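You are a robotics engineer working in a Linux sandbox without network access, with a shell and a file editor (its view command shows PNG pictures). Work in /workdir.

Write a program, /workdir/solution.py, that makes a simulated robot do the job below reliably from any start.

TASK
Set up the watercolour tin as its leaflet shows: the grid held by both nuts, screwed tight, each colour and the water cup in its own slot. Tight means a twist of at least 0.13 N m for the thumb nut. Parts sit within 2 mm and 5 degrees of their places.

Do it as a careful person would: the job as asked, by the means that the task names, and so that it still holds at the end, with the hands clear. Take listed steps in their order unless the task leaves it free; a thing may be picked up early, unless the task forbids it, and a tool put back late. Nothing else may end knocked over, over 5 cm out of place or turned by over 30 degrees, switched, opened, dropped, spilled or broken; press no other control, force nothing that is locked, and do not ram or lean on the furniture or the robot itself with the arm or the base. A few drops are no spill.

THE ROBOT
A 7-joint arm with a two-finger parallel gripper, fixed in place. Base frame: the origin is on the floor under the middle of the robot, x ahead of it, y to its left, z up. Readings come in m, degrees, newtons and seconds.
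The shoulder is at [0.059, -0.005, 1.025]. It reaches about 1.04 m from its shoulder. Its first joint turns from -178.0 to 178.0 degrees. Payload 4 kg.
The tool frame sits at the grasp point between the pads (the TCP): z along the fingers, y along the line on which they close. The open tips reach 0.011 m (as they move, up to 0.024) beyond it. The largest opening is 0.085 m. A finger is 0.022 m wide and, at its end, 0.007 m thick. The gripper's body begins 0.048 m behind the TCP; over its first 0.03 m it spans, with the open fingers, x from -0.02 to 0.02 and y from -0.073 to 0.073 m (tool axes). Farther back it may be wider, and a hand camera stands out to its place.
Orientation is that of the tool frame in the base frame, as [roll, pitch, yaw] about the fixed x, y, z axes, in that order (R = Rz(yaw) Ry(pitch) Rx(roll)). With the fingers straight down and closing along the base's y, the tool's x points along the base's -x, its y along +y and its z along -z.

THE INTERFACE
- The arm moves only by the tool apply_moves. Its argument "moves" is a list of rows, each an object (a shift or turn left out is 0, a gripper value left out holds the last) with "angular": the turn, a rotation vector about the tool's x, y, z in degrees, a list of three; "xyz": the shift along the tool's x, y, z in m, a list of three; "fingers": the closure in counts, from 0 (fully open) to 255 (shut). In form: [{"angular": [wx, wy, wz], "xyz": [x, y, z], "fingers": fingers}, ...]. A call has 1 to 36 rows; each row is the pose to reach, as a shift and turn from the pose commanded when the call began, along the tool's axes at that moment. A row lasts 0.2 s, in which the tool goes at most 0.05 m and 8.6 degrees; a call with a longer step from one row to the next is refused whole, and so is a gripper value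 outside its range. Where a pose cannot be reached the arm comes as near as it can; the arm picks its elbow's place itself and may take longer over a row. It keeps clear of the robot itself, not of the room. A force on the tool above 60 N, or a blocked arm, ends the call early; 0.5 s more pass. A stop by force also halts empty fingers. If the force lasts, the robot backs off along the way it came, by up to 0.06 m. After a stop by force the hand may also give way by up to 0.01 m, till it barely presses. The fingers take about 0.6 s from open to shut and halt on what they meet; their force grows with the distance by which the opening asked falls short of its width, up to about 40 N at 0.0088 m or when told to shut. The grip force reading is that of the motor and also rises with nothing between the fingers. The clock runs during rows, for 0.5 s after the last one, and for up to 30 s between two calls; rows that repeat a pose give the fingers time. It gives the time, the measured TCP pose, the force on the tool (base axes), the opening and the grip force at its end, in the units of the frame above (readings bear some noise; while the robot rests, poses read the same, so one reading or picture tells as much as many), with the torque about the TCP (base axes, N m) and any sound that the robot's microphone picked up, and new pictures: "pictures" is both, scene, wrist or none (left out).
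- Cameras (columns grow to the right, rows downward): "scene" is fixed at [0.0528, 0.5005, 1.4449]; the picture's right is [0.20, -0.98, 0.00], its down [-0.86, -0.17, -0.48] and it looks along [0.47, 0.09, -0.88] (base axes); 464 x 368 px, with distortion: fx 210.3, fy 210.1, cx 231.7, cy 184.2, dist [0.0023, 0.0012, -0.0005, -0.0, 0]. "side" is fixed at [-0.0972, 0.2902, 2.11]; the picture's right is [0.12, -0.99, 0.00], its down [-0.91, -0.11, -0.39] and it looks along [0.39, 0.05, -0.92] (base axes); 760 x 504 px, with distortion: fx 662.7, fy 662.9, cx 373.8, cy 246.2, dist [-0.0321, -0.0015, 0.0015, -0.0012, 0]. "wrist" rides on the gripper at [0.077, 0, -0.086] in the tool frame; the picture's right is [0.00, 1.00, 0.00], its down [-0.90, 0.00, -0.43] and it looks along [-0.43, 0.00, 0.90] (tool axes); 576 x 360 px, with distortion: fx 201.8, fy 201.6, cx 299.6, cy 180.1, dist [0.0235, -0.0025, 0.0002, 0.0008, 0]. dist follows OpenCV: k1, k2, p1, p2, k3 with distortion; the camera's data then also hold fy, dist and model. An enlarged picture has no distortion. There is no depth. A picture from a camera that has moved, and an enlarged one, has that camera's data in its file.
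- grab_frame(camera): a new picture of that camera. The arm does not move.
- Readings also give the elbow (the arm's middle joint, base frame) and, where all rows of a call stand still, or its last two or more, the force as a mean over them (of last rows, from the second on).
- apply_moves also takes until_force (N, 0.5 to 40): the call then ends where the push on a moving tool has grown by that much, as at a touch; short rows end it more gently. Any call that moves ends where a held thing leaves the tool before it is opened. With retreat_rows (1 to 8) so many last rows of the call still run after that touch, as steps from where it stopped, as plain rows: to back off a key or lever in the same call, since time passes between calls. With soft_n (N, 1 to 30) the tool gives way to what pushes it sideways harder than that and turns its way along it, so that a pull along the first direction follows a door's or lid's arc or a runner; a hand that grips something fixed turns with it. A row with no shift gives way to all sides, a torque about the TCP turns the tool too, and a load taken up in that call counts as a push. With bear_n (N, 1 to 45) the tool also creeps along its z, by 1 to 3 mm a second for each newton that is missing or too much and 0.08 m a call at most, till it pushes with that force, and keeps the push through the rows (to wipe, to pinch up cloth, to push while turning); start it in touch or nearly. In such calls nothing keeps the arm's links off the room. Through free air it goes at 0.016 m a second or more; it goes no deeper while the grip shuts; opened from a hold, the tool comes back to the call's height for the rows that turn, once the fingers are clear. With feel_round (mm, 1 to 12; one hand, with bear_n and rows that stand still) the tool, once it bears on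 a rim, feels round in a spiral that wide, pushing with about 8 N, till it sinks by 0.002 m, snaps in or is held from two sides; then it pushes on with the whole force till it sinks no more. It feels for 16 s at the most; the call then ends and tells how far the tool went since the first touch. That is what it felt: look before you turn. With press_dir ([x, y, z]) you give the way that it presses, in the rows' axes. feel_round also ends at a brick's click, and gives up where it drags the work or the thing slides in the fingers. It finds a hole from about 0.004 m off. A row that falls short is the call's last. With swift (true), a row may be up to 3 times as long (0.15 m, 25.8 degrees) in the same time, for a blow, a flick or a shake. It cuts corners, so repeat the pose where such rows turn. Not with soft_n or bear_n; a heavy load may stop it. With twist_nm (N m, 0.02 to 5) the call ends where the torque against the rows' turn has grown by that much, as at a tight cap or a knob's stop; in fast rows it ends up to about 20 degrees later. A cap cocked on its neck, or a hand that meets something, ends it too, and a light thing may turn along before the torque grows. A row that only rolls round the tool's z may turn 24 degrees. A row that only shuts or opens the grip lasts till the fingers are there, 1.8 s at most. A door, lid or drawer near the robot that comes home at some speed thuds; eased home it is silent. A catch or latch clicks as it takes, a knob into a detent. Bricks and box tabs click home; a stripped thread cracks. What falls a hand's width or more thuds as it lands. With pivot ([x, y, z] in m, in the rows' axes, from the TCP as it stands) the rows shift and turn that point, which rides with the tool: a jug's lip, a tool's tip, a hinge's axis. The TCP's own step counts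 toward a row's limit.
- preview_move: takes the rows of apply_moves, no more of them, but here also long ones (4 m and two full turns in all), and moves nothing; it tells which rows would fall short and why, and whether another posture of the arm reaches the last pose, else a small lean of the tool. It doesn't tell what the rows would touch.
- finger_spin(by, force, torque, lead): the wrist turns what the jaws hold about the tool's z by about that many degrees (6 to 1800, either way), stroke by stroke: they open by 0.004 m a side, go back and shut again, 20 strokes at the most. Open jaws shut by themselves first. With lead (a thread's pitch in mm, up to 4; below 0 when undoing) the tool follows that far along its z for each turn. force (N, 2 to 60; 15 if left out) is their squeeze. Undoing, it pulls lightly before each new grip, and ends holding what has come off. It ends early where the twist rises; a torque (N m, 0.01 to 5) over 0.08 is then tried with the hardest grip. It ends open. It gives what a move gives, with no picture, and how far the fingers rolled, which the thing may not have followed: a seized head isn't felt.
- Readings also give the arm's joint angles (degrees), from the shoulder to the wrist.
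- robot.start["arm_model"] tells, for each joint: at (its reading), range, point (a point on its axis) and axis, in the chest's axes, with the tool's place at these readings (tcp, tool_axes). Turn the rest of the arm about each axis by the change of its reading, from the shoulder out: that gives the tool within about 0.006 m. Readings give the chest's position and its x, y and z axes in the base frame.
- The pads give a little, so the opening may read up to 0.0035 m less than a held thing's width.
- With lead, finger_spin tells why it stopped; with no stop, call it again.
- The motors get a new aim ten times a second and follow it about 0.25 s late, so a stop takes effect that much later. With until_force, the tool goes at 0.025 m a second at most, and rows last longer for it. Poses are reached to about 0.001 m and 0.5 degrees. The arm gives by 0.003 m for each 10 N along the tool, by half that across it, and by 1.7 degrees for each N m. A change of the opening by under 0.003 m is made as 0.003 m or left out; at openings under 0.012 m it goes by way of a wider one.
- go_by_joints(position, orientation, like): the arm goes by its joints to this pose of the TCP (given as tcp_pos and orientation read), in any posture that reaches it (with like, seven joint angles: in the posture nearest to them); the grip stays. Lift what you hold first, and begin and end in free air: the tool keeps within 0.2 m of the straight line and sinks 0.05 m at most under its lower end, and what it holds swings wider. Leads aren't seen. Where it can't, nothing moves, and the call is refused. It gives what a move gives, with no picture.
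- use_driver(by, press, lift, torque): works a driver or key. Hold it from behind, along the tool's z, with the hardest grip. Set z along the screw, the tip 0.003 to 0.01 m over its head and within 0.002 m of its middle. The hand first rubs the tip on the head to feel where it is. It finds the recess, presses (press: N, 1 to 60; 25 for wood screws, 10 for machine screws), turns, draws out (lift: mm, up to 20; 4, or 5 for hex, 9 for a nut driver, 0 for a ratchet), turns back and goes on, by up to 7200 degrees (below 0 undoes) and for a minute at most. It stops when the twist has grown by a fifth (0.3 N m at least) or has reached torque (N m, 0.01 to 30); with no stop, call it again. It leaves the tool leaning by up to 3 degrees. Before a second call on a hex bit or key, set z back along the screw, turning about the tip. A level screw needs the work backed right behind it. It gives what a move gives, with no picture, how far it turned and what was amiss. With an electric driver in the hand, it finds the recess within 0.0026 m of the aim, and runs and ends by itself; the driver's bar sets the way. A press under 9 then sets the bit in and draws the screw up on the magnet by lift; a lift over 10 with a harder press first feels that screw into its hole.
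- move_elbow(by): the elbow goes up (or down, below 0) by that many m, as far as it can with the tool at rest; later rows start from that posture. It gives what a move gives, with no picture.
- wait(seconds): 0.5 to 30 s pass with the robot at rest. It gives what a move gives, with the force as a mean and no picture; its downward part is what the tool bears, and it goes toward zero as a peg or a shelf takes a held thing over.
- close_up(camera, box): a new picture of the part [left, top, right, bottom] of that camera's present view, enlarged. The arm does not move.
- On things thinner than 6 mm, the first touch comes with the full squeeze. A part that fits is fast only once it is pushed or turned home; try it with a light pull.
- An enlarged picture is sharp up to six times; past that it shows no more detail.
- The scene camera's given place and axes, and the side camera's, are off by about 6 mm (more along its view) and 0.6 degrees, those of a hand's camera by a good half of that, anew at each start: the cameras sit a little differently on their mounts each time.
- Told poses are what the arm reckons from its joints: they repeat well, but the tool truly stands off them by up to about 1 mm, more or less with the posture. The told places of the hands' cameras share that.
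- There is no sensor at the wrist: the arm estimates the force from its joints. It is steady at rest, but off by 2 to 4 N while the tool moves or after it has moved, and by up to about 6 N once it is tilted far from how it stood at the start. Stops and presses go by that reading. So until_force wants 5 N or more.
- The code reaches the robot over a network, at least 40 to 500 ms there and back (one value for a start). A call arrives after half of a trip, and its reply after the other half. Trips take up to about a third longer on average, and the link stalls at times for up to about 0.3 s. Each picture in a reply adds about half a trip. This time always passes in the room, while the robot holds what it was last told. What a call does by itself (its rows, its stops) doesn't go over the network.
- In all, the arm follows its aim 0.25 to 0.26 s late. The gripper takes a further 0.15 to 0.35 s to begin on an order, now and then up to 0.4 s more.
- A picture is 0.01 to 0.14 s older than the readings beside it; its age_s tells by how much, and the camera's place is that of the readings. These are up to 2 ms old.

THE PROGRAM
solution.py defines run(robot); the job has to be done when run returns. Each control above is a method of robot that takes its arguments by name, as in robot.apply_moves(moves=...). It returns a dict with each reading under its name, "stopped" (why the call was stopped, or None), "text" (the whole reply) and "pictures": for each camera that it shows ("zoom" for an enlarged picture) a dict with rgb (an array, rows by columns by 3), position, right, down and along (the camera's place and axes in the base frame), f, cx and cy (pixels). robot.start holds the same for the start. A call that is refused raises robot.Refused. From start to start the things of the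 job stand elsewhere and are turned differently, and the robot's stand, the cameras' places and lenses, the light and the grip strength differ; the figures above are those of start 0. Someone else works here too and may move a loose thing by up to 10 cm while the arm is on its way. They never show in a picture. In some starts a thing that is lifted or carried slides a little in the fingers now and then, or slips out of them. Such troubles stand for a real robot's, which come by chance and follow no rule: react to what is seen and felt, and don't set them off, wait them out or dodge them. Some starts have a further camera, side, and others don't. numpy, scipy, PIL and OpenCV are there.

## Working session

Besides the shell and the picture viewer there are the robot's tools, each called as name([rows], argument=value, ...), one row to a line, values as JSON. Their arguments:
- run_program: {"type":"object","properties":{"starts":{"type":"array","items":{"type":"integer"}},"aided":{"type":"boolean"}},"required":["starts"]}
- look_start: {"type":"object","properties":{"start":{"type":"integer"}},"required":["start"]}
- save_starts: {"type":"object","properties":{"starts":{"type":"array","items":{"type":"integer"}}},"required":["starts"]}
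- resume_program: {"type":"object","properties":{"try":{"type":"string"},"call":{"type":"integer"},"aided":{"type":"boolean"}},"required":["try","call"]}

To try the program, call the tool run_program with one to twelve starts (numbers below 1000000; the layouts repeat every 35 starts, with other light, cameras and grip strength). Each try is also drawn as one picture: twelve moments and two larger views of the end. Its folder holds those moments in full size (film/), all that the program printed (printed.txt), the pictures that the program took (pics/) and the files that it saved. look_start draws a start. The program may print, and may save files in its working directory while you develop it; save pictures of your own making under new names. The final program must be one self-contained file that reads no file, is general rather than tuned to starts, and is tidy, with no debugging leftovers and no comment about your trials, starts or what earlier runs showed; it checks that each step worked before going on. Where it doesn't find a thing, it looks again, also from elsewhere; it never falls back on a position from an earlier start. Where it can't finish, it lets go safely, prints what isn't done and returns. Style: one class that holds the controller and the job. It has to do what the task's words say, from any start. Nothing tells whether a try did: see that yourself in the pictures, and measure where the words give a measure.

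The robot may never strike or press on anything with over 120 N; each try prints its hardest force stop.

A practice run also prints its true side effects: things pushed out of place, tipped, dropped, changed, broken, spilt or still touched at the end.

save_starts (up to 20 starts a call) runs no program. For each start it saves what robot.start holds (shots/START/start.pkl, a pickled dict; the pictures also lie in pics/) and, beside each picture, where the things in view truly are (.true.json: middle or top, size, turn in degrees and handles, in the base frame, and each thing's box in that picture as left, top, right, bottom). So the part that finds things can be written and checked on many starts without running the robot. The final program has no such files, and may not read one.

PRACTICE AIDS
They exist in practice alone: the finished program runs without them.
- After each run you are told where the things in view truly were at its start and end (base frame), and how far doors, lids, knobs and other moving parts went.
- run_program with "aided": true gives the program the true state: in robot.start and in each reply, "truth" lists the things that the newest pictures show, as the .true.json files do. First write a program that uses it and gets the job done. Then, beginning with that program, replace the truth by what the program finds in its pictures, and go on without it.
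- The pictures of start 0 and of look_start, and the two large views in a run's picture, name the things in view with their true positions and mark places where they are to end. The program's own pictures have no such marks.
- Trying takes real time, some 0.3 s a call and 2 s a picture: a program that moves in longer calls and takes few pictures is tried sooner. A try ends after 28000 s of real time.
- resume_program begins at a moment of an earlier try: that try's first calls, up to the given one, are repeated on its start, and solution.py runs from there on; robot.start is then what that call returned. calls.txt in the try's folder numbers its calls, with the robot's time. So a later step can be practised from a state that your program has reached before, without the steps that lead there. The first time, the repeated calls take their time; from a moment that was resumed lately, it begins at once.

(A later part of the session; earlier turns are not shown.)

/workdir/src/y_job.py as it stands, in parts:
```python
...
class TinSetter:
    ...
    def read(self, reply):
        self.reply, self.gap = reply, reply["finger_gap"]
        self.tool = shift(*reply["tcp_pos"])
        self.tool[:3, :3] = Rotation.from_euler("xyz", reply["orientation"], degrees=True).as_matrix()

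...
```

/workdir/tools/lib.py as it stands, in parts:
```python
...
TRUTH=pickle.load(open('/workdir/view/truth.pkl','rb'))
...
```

```bash
cd /workdir; cat dev/debug.py dev/m1.py dev/m2.py tools/lib.py tools/build.sh tools/t4.py tools/t5.py tools/mont.py; ls runs/013_start2 runs/011_start0 | head -150
```

```text
import pickle, time
np.set_printoptions(precision=2, suppress=True, linewidth=250)
LOG = open('log.txt', 'w', buffering=1); VIEWS = []
def say(*a): print(*a, file=LOG)
def six(p): return np.r_[p[:3, 3] * 1000, rotation_vector(p)]
def thing(tr, name, k=0): return [t for t in tr if t['name'] == name][k]
def draw(view, items, name):
    im = cv2.resize(np.clip(view.rgb, 0, 255).astype('u1')[..., ::-1].copy(), None, fx=1.5, fy=1.5, interpolation=cv2.INTER_CUBIC)
    for model, pose, bl in items:
        p, uv, n, s = visible_edges(view, model, pose, bl)
        for (u, v), sg in zip(uv, s): cv2.circle(im, (int(((u + .5) * 1.5 - .5) * 16), int(((v + .5) * 1.5 - .5) * 16)), 18, [(255, 0, 255), (0, 0, 255), (0, 255, 0)][int(sg)], -1, cv2.LINE_AA, 4)
    n = len(VIEWS); cv2.imwrite('v%03d_%s.jpg' % (n, name.replace(' ', '_')), im)
    VIEWS.append(name)
    pickle.dump(dict(name=name, view={k: v for k, v in vars(view).items() if k not in ('rgb', 'levels')}, pic=getattr(view, 'pic', None), items=[(getattr(m, 'name', 'tips'), p) for m, p, b in items]), open('v%03d.pkl' % n, 'wb'))
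    return 'v%03d' % n
class Spy:
    def __init__(s, robot): s.r = robot; s.start = robot.start; s.Refused = robot.Refused; s.n = 0; s.f = open('moves.txt', 'w', buffering=1)
    def __getattr__(s, name):
        def call(**kw):
            s.n += 1; r = getattr(s.r, name)(**kw)
            if 'tcp_pos' in r:
                m = kw.get('moves')
                print(s.n, name, len(m) if m else '', np.array(m[-1]['xyz']) * 1000 if m else '', m[-1].get('fingers', '') if m else '', {k: v for k, v in kw.items() if k != 'moves'}, '| t', r['time_s'], r['tcp_pos'], r['orientation'], 'F', r['ft_force'], 'T', r['wrist_torque'], 'gap', r['finger_gap'], r['gripper_force'], 'q', np.round(r['joint angles']).astype(int), r['stopped'] or '', [l for l in r['text'].split('\n') if ':' not in l[:45] or l.split(':')[0] not in KEYS], file=s.f)
            return r
        return call
KEYS = ('time_s', 'tcp_pos', 'orientation', 'ft_force', 'wrist_torque', 'finger_gap', 'gripper_force', 'joint angles', 'elbow', 'chest position', 'chest axes', "joints allow a turn about the tool's z of", 'mean force')
class Dev(TinSetter):
    def viewed(self, picture):
        v = super().viewed(picture); v.pic = picture; return v
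    def note(self, kind, *a):
        h = '%d %.0fs %s' % (self.robot.n, self.reply['time_s'], kind)
        if kind == 'calibrate':
            say(h, a[0], np.array(a[1]), [draw(v, [(m, p, b)], 'cal') for v, m, p, b in a[2]][0])
        elif kind == 'pinch':
            g = a[1]; say(h, a[0].model.name, 'final' if g.final else 'transfer', 'cost %.0f open %.3f gap %.4f f %.0f' % (g.cost, g.opening, self.gap, self.reply['gripper_force']), 'lean/roll', *[np.round(x) for x in lean_and_roll(g.tool, self.shoulder)], 'err', six(inverse(g.tool) @ self.tool))
        elif kind == 'observe':
            p, s, v = a; say(h, s.model.name, 'score %.2f tilt %.0f' % (s.score, angle_between(s.pose[:3, 2], Z)), 'moved', (s.pose[:3, 3] - p.pose[:3, 3]) * 1000, 'low %.1f' % (1000 * lowest(s.model, s.pose)), s.paint.rgb if s.paint else '', draw(v, [(s.model, s.pose, v.hand)], 'observe'))
        elif kind == 'fit':
            say(h, a[0], [(round(float(agreement(a[1], *i)[0]), 2), agreement(a[1], *i)[1]) for i in a[2]], draw(a[1], a[2], a[0]))
        elif kind == 'hold':
            say(h, 'pos', a[0][:3, 3] * 1000, 'change', (a[0][:3, 3] - self.held.pose[:3, 3]) * 1000, rotation_vector(a[0] @ inverse(self.held.pose)))
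        elif kind == 'error':
            e = inverse(a[0]) @ self.tool @ self.held.pose
            if e[0, 0] < 0: e = e @ turn(Z, 180)
            say(h, six(e), 'F', self.reply['ft_force'], 'stopped' if 'stopped in row' in self.reply['text'] else '')
        elif kind == 'map':
            v, g = a; items = [(TIN, self.tin, v.hand)] + [(m, p, []) for m, p in ((GRID, g), (LEAFLET, self.leaflet)) if p is not None]
            say(h, 'boards', len(self.boards), [(m.name, round(float(agreement(v, m, p, b)[0]), 2)) for m, p, b in items], draw(v, items + [(Rec(edges=rectangle_edges(BOARD / 2 * Z, 2 * b.half, (20, 20)), solids=[]), b.pose, []) for b in self.boards], 'map'))
        elif kind == 'search':
            v, odd, scale = a; v.state = dict(table=self.table_colour, wood=self.wood_colour, tin=self.tin, grid=self.grid, leaflet=self.leaflet, boards=self.boards); n = draw(v, [], 'search'); im = cv2.cvtColor((odd * 255).astype('u1'), cv2.COLOR_GRAY2BGR)
            for k, uv in enumerate(spots(odd, scale)): cv2.putText(im, str(k), tuple(map(int, uv)), 0, 0.6, (0, 0, 255), 2)
            cv2.imwrite(n + '_odd.jpg', np.vstack([im, np.clip(v.rgb, 0, 255).astype('u1')[..., ::-1]])); say(h, len(spots(odd, scale)), n)
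        elif kind == 'sighting':
            v, point, s = a; v.point = point; v.ground = self.ground_at(point)
            say(h, s.model.name, 'score %.2f tilt %.0f' % (s.score, angle_between(s.pose[:3, 2], Z)), s.pose[:3, 3] * 1000, draw(v, [(s.model, s.pose, v.hand)], 'sighting'))
        elif kind == 'pose': say(h, a[0], six(a[1]))
        elif kind == 'spin': say(h, [l for l in self.reply['text'].split('\n') if l.split(':')[0] not in KEYS], self.reply['stopped'])
        elif kind == 'set_down': say(h, a[0].model.name, 'tilt %.0f' % angle_between(a[0].pose[:3, 2], Z))
        else: say(h, *a)
def run(robot):
    j=Dev(Spy(robot)); tr=robot.start['truth']
    def pose(t,z): return shift(*t['centre'][:2],z)@turn(Z,t['yaw'])
    t=thing(tr,'studio paint tin'); j.tin=pose(t,0.74); j.grid=pose(thing(tr,'pan grid'),0.749)
    j.leaflet=j.tin@shift(0,0.17,0); j.boards=[block(pose(thing(tr,'pan board'),0.7445),(0.24,0.27,0.009))]
    P={}
    for t in tr:
        if max(t['size'])<0.06:
            p=Rec(model={'pan':PAN,'cup':CUP,'nut':NUT}[t['name'][-3:]],pose=pose(t,t['centre'][2])); j.parts.append(p); P.setdefault(t['name'].split()[0],[]).append(p)
    az=heading(j.tin[:3,3]-j.shoulder)
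    j.move(raised(j.tool,1.1-j.tool[2,3]))
    T=placed(pointing_down(az,20),j.shoulder*(1,1,0)+mapped(turn(Z,az),(0.4,0,1.1)))
    j.read(j.robot.go_by_joints(position=T[:3,3].tolist(),orientation=Rotation.from_matrix(T[:3,:3]).as_euler('xyz',degrees=True).tolist(),like=[az,10,0,85,0,65,0]))
    j.calibrate(); j.fit_grid()
    for p,s in zip(P['thumb'],(-1,1)): j.fit_nut(p,s)
    for c in ('yellow','orange','red'): j.fit_part(P[c][0],c)
    j.fit_part(P['water'][0],'cup')
def run(robot):
    j=Dev(Spy(robot))
    j.face_tin(); j.calibrate(); j.survey()
    tr={}
    print('missing',j.missing(),len(j.parts))
    pickle.dump([(p.model.name,p.pose,p.score) for p in j.parts],open('parts.pkl','wb'))
import sys, glob, pickle, os
for _f in sorted(glob.glob('/workdir/src/[a-y]_*.py')): exec(compile(open(_f).read(),_f,'exec'))
sys.path.insert(0,'/workdir/tools'); from mont import montage
def draw(view,items,scale=1):
    im=cv2.resize(np.clip(view.rgb,0,255).astype('u1')[...,::-1].copy(),None,fx=scale,fy=scale,interpolation=cv2.INTER_CUBIC)
    for model,pose,bl in items:
        p,uv,n,s=visible_edges(view,model,pose,bl)
        for (u,v),sg in zip(uv,s): cv2.circle(im,(int(((u+.5)*scale-.5)*16),int(((v+.5)*scale-.5)*16)),20,[(255,0,255),(0,0,255),(0,255,0)][int(sg)],-1,cv2.LINE_AA,4)
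    return im
def tool_of(l):
    T=shift(*l['p']); T[:3,:3]=l['R']; return T
def thing(tr,name,k=0): return [t for t in tr if t['name']==name][k]
np.set_printoptions(precision=2,suppress=True,linewidth=200)
TRUTH=pickle.load(open('/workdir/view/truth.pkl','rb'))
def load(f):
    D=pickle.load(open(f,'rb')); v=view_of(D['pic']); vars(v).update(D['view']); v.items=D['items']; v.name=D['name']; v.f_=f; return v
def views(d,name): return [load(f[:f.rindex('/')+5]+'.pkl') for f in sorted(glob.glob(f'{d}/v???_{name}.jpg'))]
def layout(d): return int(d.split('start')[1].split('/')[0])%35
#!/bin/bash
cd /workdir
if [ "$1" = final ]; then cat src/*.py | grep -v 'self\.note(' > solution.py; else cat src/[a-y]_*.py dev/debug.py dev/$1.py > solution.py; fi
python3 -m py_compile solution.py
exec(open('/workdir/tools/lib.py').read())
ims=[]
for d in sorted(glob.glob(sys.argv[1])):
    C=views(d,'cal')[:5]; r0=C[0].pose.copy()
    for v in C: v.pose=view_of(pickle.load(open(v.f_,'rb'))['pic']).pose
    val,sc=calibration(C[:3],C[3:],C[0].items[0][1]); print(d,val[:6],'tin z %.1f'%(C[0].items[0][1][2,3]*1000+val[8]),[round(float(agreement(*s)[0]),2) for s in calibration_scene(C[:3],C[3:],C[0].items[0][1],val)])
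    tr=[t for t in TRUTH[layout(d)] if max(t['size'])<.06]; seen={}; false=0
    for view in views(d,'search'):
        s=Rec(**view.state); ground=s.tin[2,3]; scale=view.f/(view.pose[2,3]-ground)/1000
        known=[block(s.tin@shift(z=RIM/2),TIN.size+.004),block(s.grid@shift(z=PLATE/2),GRID.size+.004),block(s.leaflet@LEAFLET.slab,(0.44,0.3,0.05))]
        hand=cv2.dilate(covered(view,view.hand).astype('u1'),np.ones((15,15)))>0
        odd=oddness(view,s.table,s.wood,scale,covered(view,known)|hand)
        im=np.clip(view.rgb,0,255).astype('u1')[...,::-1].copy(); im[...,2]=np.maximum(im[...,2]*.7,odd*255)
        for k,uv in enumerate(spots(odd,scale)):
            if not in_picture(view,uv,15): continue
            p=ground_point(view,uv,ground+.016); dd=[np.linalg.norm(p[:2]-t['centre'][:2]) for t in tr]; i=np.argmin(dd)
            if dd[i]<.02: seen[i]=min(seen.get(i,1),dd[i])
            else: false+=1
            cv2.putText(im,str(k),tuple(map(int,uv)),0,.7,(0,255,0) if dd[i]<.02 else (255,255,0),2)
        ims.append(cv2.resize(im,None,fx=.6,fy=.6))
    print('   seen',len(seen),'false',false,'worst %.0f'%(max(seen.values())*1000),[t['name'] for i,t in enumerate(tr) if i not in seen])
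montage(ims[:30],6,'view/m1.png')
exec(open('/workdir/tools/lib.py').read())
ims=[]
for d in ('runs/013_start17','runs/013_start28','runs/013_start9'):
    C=views(d,'cal')[:5]
    for v in C: v.pose=view_of(pickle.load(open(v.f_,'rb'))['pic']).pose; print(d,v.gap,(inverse(v.tool)@v.pose)[:3,3]*1000, v.f)
    T=C[0].items[0][1]
    spread = (5, 5, 4, 1, 1, 1, 10, 10, 10, 0.01, 0.01, 3)
    val = adjust(lambda v: calibration_scene(C[:3], [], T, v), spread, (10, 8, 6, 4, 3, 2, 1.5, 1)); print(val)
    val,sc=calibration(C[:3],C[3:],T); print(val)
    ims+=[draw(v,[(m,p,b)],1.2) for v,m,p,b in calibration_scene(C[:3],C[3:],T,val)[2:]]
montage(ims,3,'view/m1.png')
import sys, cv2, numpy as np
def montage(ims, cols, out, labels=None):
    h=max(i.shape[0] for i in ims); w=max(i.shape[1] for i in ims)
    rows=(len(ims)+cols-1)//cols
    M=np.zeros((rows*h,cols*w,3),np.uint8)
    for k,i in enumerate(ims):
        i=i.copy()
        if i.ndim==2: i=cv2.cvtColor(i,cv2.COLOR_GRAY2BGR)
        if labels: cv2.putText(i,str(labels[k]),(3,14),0,0.5,(0,255,255),1)
        M[(k//cols)*h:(k//cols)*h+i.shape[0],(k%cols)*w:(k%cols)*w+i.shape[1]]=i
    cv2.imwrite(out,M)
if __name__=='__main__':
    out,cols,sc=sys.argv[1],int(sys.argv[2]),float(sys.argv[3])
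    fs=sys.argv[4:]
    montage([cv2.resize(cv2.imread(f),None,fx=sc,fy=sc,interpolation=cv2.INTER_AREA if sc<1 else cv2.INTER_CUBIC) for f in fs],cols,out,[f[-22:] for f in fs])
runs/011_start0:
calls.txt
film
film.png
log.txt
moves.txt
pics
printed.txt
solution.py
v000.pkl
v000_cal.jpg
v001.pkl
v001_cal.jpg
v002.pkl
v002_cal.jpg
v003.pkl
v003_cal.jpg
v004.pkl
v004_cal.jpg
v005.pkl
v005_grid.jpg
v006.pkl
v006_held_grid.jpg
v007.pkl
v007_held_grid.jpg
v008.pkl
v008_seated_grid.jpg
v009.pkl
v009_observe.jpg
v010.pkl
v010_held_nut.jpg
v011.pkl
v011_observe.jpg
v012.pkl
v012_observe.jpg
v013.pkl
v013_held_nut.jpg
v014.pkl
v014_observe.jpg
v015.pkl
v015_observe.jpg
v016.pkl
v016_observe.jpg
v017.pkl
v017_held_pan.jpg
v018.pkl
v018_observe.jpg
v019.pkl
v019_held_pan.jpg
v020.pkl
v020_observe.jpg
v021.pkl
v021_observe.jpg
v022.pkl
v022_held_pan.jpg
v023.pkl
v023_observe.jpg
v024.pkl
v024_held_cup.jpg

runs/013_start2:
calls.txt
film
film.png
log.txt
moves.txt
parts.pkl
pics
printed.txt
solution.py
v000.pkl
v000_cal.jpg
v001.pkl
v001_cal.jpg
v002.pkl
v002_cal.jpg
v003.pkl
v003_cal.jpg
v004.pkl
v004_cal.jpg
v005.pkl
v005_map.jpg
v006.pkl
v006_odd.jpg
v006_search.jpg
v007.pkl
v007_sighting.jpg
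v008.pkl
v008_sighting.jpg
v009.pkl
v009_sighting.jpg
v010.pkl
v010_sighting.jpg
v011.pkl
v011_sighting.jpg
v012.pkl
v012_sighting.jpg
v013.pkl
v013_sighting.jpg
v014.pkl
v014_sighting.jpg
v015.pkl
v015_sighting.jpg
v016.pkl
v016_sighting.jpg
v017.pkl
v017_sighting.jpg
v018.pkl
v018_sighting.jpg
v019.pkl
v019_odd.jpg
v019_search.jpg
v020.pkl
v020_sighting.jpg
v021.pkl
v021_sighting.jpg
v022.pkl
v022_sighting.jpg
v023.pkl
v023_sighting.jpg
v024.pkl
v024_sighting.jpg
v025.pkl
v025_sighting.jpg
v026.pkl
v026_sighting.jpg
v027.pkl
v027_sighting.jpg
v028.pkl
v028_sighting.jpg
v029.pkl
v029_sighting.jpg
v030.pkl
v030_sighting.jpg
v031.pkl
v031_sighting.jpg
v032.pkl
v032_sighting.jpg
v033.pkl
v033_sighting.jpg
v034.pkl
v034_odd.jpg
v034_search.jpg
v035.pkl
v035_sighting.jpg
v036.pkl
v036_sighting.jpg
v037.pkl
v037_sighting.jpg
v038.pkl
```

View /workdir/start0/pics/000_side.png

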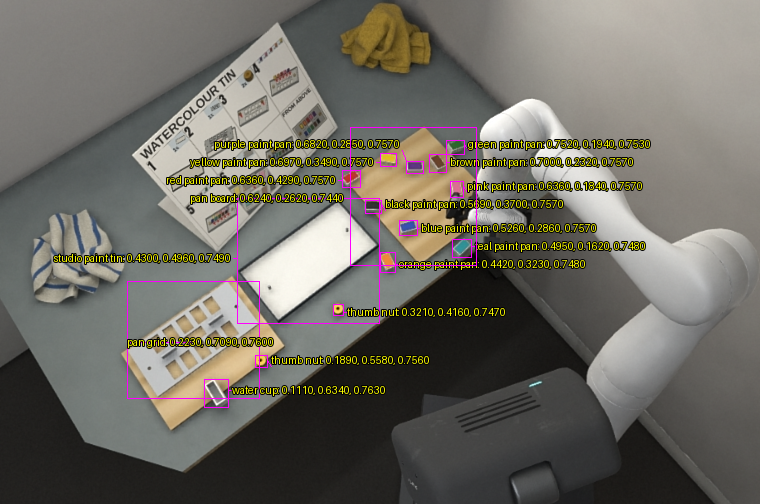

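```bash
cd /workdir; python3 - <<'E'
exec(open('/workdir/tools/lib.py').read())
for t in TRUTH[9]: print(t)
E
cat runs/013_start9/log.txt | head -70; sed -i 's/GRID.size+.004/GRID.size+.008/' tools/t4.py; python3 tools/t4.py 'runs/013*'
```

```text
{'name': 'studio paint tin', 'centre': [0.44, 0.417, 0.749], 'size': [0.28, 0.15, 0.018], 'yaw': -45.0, 'tilt': 0, 'foot_top_z': [0.74, 0.758], 'box': [313, 116, 431, 225]}
{'name': 'pan grid', 'centre': [0.236, 0.64, 0.76], 'size': [0.25, 0.122, 0.022], 'yaw': -49.0, 'tilt': 0, 'foot_top_z': [0.749, 0.771], 'box': [266, 54, 340, 142]}
{'name': 'water cup', 'centre': [0.054, 0.567, 0.754], 'size': [0.05, 0.022, 0.028], 'yaw': -63.0, 'tilt': 0, 'foot_top_z': [0.74, 0.768], 'box': [215, 113, 234, 136]}
{'name': 'yellow paint pan', 'centre': [0.608, 0.371, 0.751], 'size': [0.022, 0.036, 0.017], 'yaw': 143.0, 'tilt': 90, 'foot_top_z': [0.74, 0.762], 'box': [430, 174, 445, 190]}
{'name': 'orange paint pan', 'centre': [0.75, 0.228, 0.757], 'size': [0.022, 0.036, 0.017], 'yaw': 136.0, 'tilt': 0, 'foot_top_z': [0.749, 0.766], 'box': [490, 223, 506, 240]}
{'name': 'red paint pan', 'centre': [0.459, 0.563, 0.748], 'size': [0.022, 0.036, 0.017], 'yaw': -138.0, 'tilt': 0, 'foot_top_z': [0.74, 0.757], 'box': [368, 110, 383, 127]}
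{'name': 'pink paint pan', 'centre': [0.64, -0.015, 0.748], 'size': [0.022, 0.036, 0.017], 'yaw': -88.0, 'tilt': 0, 'foot_top_z': [0.74, 0.757], 'box': [457, 327, 473, 337]}
{'name': 'purple paint pan', 'centre': [0.523, 0.504, 0.748], 'size': [0.022, 0.036, 0.017], 'yaw': -126.0, 'tilt': 0, 'foot_top_z': [0.74, 0.757], 'box': [393, 130, 409, 144]}
{'name': 'blue paint pan', 'centre': [0.458, 0.171, 0.757], 'size': [0.022, 0.036, 0.017], 'yaw': 5.0, 'tilt': 0, 'foot_top_z': [0.749, 0.766], 'box': [380, 253, 391, 268]}
{'name': 'teal paint pan', 'centre': [0.531, 0.258, 0.757], 'size': [0.022, 0.036, 0.017], 'yaw': 135.0, 'tilt': 0, 'foot_top_z': [0.749, 0.766], 'box': [404, 217, 419, 233]}
{'name': 'green paint pan', 'centre': [0.755, 0.12, 0.748], 'size': [0.022, 0.036, 0.017], 'yaw': -168.0, 'tilt': 0, 'foot_top_z': [0.74, 0.757], 'box': [497, 266, 511, 282]}
{'name': 'brown paint pan', 'centre': [0.7, 0.162, 0.757], 'size': [0.022, 0.036, 0.017], 'yaw': -53.0, 'tilt': 0, 'foot_top_z': [0.749, 0.766], 'box': [473, 251, 490, 267]}
{'name': 'black paint pan', 'centre': [0.362, 0.296, 0.748], 'size': [0.022, 0.036, 0.017], 'yaw': -93.0, 'tilt': 0, 'foot_top_z': [0.74, 0.757], 'box': [337, 211, 352, 220]}
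{'name': 'thumb nut', 'centre': [0.165, 0.59, 0.756], 'size': [0.022, 0.022, 0.014], 'yaw': 46.0, 'tilt': 0, 'foot_top_z': [0.749, 0.763]}
{'name': 'thumb nut', 'centre': [0.144, 0.462, 0.747], 'size': [0.022, 0.022, 0.014], 'yaw': -36.0, 'tilt': 0, 'foot_top_z': [0.74, 0.754], 'box': [254, 156, 264, 165]}
{'name': 'grid board', 'centre': [0.211, 0.618, 0.744], 'size': [0.28, 0.2, 0.009], 'yaw': -49.0, 'tilt': 0, 'foot_top_z': [0.74, 0.749], 'box': [223, 51, 346, 165]}
13 25s calibrate [ 0.59  0.55  0.25  0.16  0.03 -0.37  2.25 -0.63 -1.23  0.    0.    0.33] [0.96 0.85 0.95 0.8  0.85] v000
15 28s map boards 2 [('tin', 0.79), ('grid', 0.99), ('leaflet', 0.68)] v005
17 36s search 18 v006
18 36s sighting cup score 0.37 tilt 175 [183.26 480.7  755.2 ] v007
19 36s sighting nut score 0.78 tilt 7 [165.47 590.68 749.8 ] v008
20 36s sighting cup score 0.48 tilt 93 [141.98 565.72 765.65] v009
21 36s sighting pan score 0.54 tilt 173 [125.18 388.08 749.23] v010
22 36s sighting cup score 0.43 tilt 76 [154.11 733.12 761.39] v011
23 36s sighting nut score 0.85 tilt 0 [144.39 461.71 741.84] v012
24 36s sighting cup score 0.31 tilt 71 [ 74.41 578.07 755.07] v013
25 36s sighting cup score 0.96 tilt 8 [ 51.66 566.63 752.61] v014
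26 36s sighting pan score 0.39 tilt 160 [314.29 528.66 757.73] v015
27 36s sighting pan score 0.32 tilt 154 [284.84 508.11 765.95] v016
28 36s sighting pan score 0.51 tilt 156 [ 22.4  440.04 755.43] v017
29 36s sighting cup score 0.59 tilt 95 [ 63.21 452.11 766.82] v018
30 36s sighting cup score 0.74 tilt 78 [ 33.   551.16 753.48] v019
31 36s sighting pan score 0.34 tilt 164 [ 88.69 394.17 749.77] v020
33 63s search 26 v021
34 63s sighting cup score 0.55 tilt 92 [187.37 470.49 765.28] v022
35 63s sighting cup score 0.49 tilt 164 [141.1  439.28 760.68] v023
36 63s sighting pan score 0.43 tilt 165 [295.51 481.32 751.32] v024
37 63s sighting pan score 0.62 tilt 170 [571.24 339.87 754.49] v025
38 63s sighting pan score 0.48 tilt 174 [503.82 272.31 746.84] v026
39 63s sighting pan score 0.95 tilt 0 [459.02 170.85 753.85] v027
40 63s sighting pan score 0.45 tilt 163 [430.33 150.38 751.22] v028
41 63s sighting pan score 0.58 tilt 164 [293.18 222.12 751.18] v029
42 63s sighting pan score 0.93 tilt 0 [532.12 259.05 753.97] v030
43 63s sighting cup score 0.53 tilt 91 [236.77 278.15 748.93] v031
44 63s sighting pan score 0.41 tilt 168 [465.11 125.94 750.09] v032
45 63s sighting pan score 0.30 tilt 105 [353.36 560.13 757.39] v033
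46 63s sighting cup score 0.50 tilt 93 [207.26 275.16 769.16] v034
48 88s search 24 v035
49 88s sighting pan score 0.96 tilt 1 [640.15 -15.03 745.82] v036
50 88s sighting pan score 0.95 tilt 0 [754.66 122.11 746.48] v037
51 88s sighting cup score 0.66 tilt 78 [584.5    4.86 767.83] v038
52 88s sighting pan score 0.49 tilt 164 [381.71 128.05 751.3 ] v039
53 88s sighting cup score 0.58 tilt 92 [434.29  24.33 757.18] v040
54 88s sighting pan score 0.92 tilt 1 [699.38 163.33 756.4 ] v041
55 88s sighting cup score 0.43 tilt 167 [373.24 127.   760.13] v042
56 88s sighting pan score 0.52 tilt 78 [430.24 141.87 753.61] v043
57 88s sighting pan score 0.28 tilt 16 [712.39 132.51 760.13] v044
58 88s sighting cup score 0.75 tilt 78 [549.61  35.21 753.74] v045
59 88s sighting pan score 0.40 tilt 36 [513.14 278.87 757.76] v046
61 107s search 13 v047
62 107s sighting cup score 0.32 tilt 14 [714.87 156.04 769.95] v048
63 107s sighting pan score 0.87 tilt 81 [604.51 372.76 750.64] v049
64 107s sighting pan score 0.89 tilt 3 [748.52 228.58 758.87] v050
65 107s sighting pan score 0.51 tilt 77 [761.65 175.59 766.04] v051
66 107s sighting cup score 0.45 tilt 105 [479.28 255.18 754.56] v052
67 107s sighting pan score 0.39 tilt 12 [778.52 208.69 760.11] v053
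68 107s sighting pan score 0.03 tilt 18 [629.68 108.56 757.51] v054
69 107s sighting cup score 0.33 tilt 17 [664.3   84.4  766.45] v055
70 107s sighting cup score 0.05 tilt 27 [526.66 212.39 771.44] v056
71 107s sighting pan score 0.01 tilt 150 [591.01 151.35 757.3 ] v057
72 107s sighting pan score 0.02 tilt 152 [606.63 138.51 757.26] v058
74 129s search 16 v059
75 129s sighting pan score 0.64 tilt 148 [581.81 345.81 753.35] v060
76 129s sighting pan score 0.91 tilt 0 [457.78 564.51 745.77] v061
77 129s sighting pan score 0.56 tilt 157 [504.17 265.24 749.28] v062
78 129s sighting pan score 0.94 tilt 1 [522.44 505.4  747.22] v063
79 129s sighting cup score 0.57 tilt 91 [443.2  534.98 768.3 ] v064
80 129s sighting pan score 0.60 tilt 157 [544.23 304.48 747.66] v065
81 129s sighting pan score 0.57 tilt 167 [292.83 480.63 749.05] v066
82 129s sighting cup score 0.41 tilt 107 [362.52 555.27 759.03] v067
83 129s sighting pan score 0.46 tilt 167 [511.18 489.39 749.16] v068
84 129s sighting pan score 0.36 tilt 16 [519.97 247.68 757.55] v069
85 129s sighting pan score 0.30 tilt 77 [297.71 514.84 755.2 ] v070
86 129s sighting pan score 0.35 tilt 107 [330.46 535.03 764.69] v071
87 129s sighting pan score 0.43 tilt 72 [560.61 516.24 753.41] v072
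88 129s sighting nut score 0.21 tilt 62 [538.61 236.06 758.84] v073
runs/013_start13 [-3.72 -0.93 -3.66 -0.48 -0.02 -0.14] tin z 739.2 [0.92, 0.92, 0.89, 0.97, 0.93]
   seen 13 false 0 worst 4 []
runs/013_start17 [-0.19 -1.65  0.09 -0.15  0.29  0.49] tin z 740.5 [0.83, 0.88, 0.91, 0.58, 0.69]
   seen 13 false 1 worst 10 []
runs/013_start2 [ 3.   -1.65 -0.28  0.35 -0.1  -0.29] tin z 739.2 [0.91, 0.87, 0.93, 0.88, 0.91]
   seen 13 false 0 worst 5 []
runs/013_start21 [2.06 4.49 1.29 0.28 0.1  0.3 ] tin z 739.5 [0.92, 0.87, 0.94, 0.84, 0.87]
   seen 13 false 0 worst 6 []
runs/013_start28 [ 1.96 -2.09  3.71  0.11  0.02 -0.23] tin z 740.4 [0.94, 0.9, 0.93, 0.41, 0.39]
   seen 13 false 0 worst 7 []
runs/013_start9 [ 0.59  0.54  0.24  0.16  0.03 -0.37] tin z 739.7 [0.96, 0.85, 0.95, 0.8, 0.85]
   seen 13 false 0 worst 7 []
```

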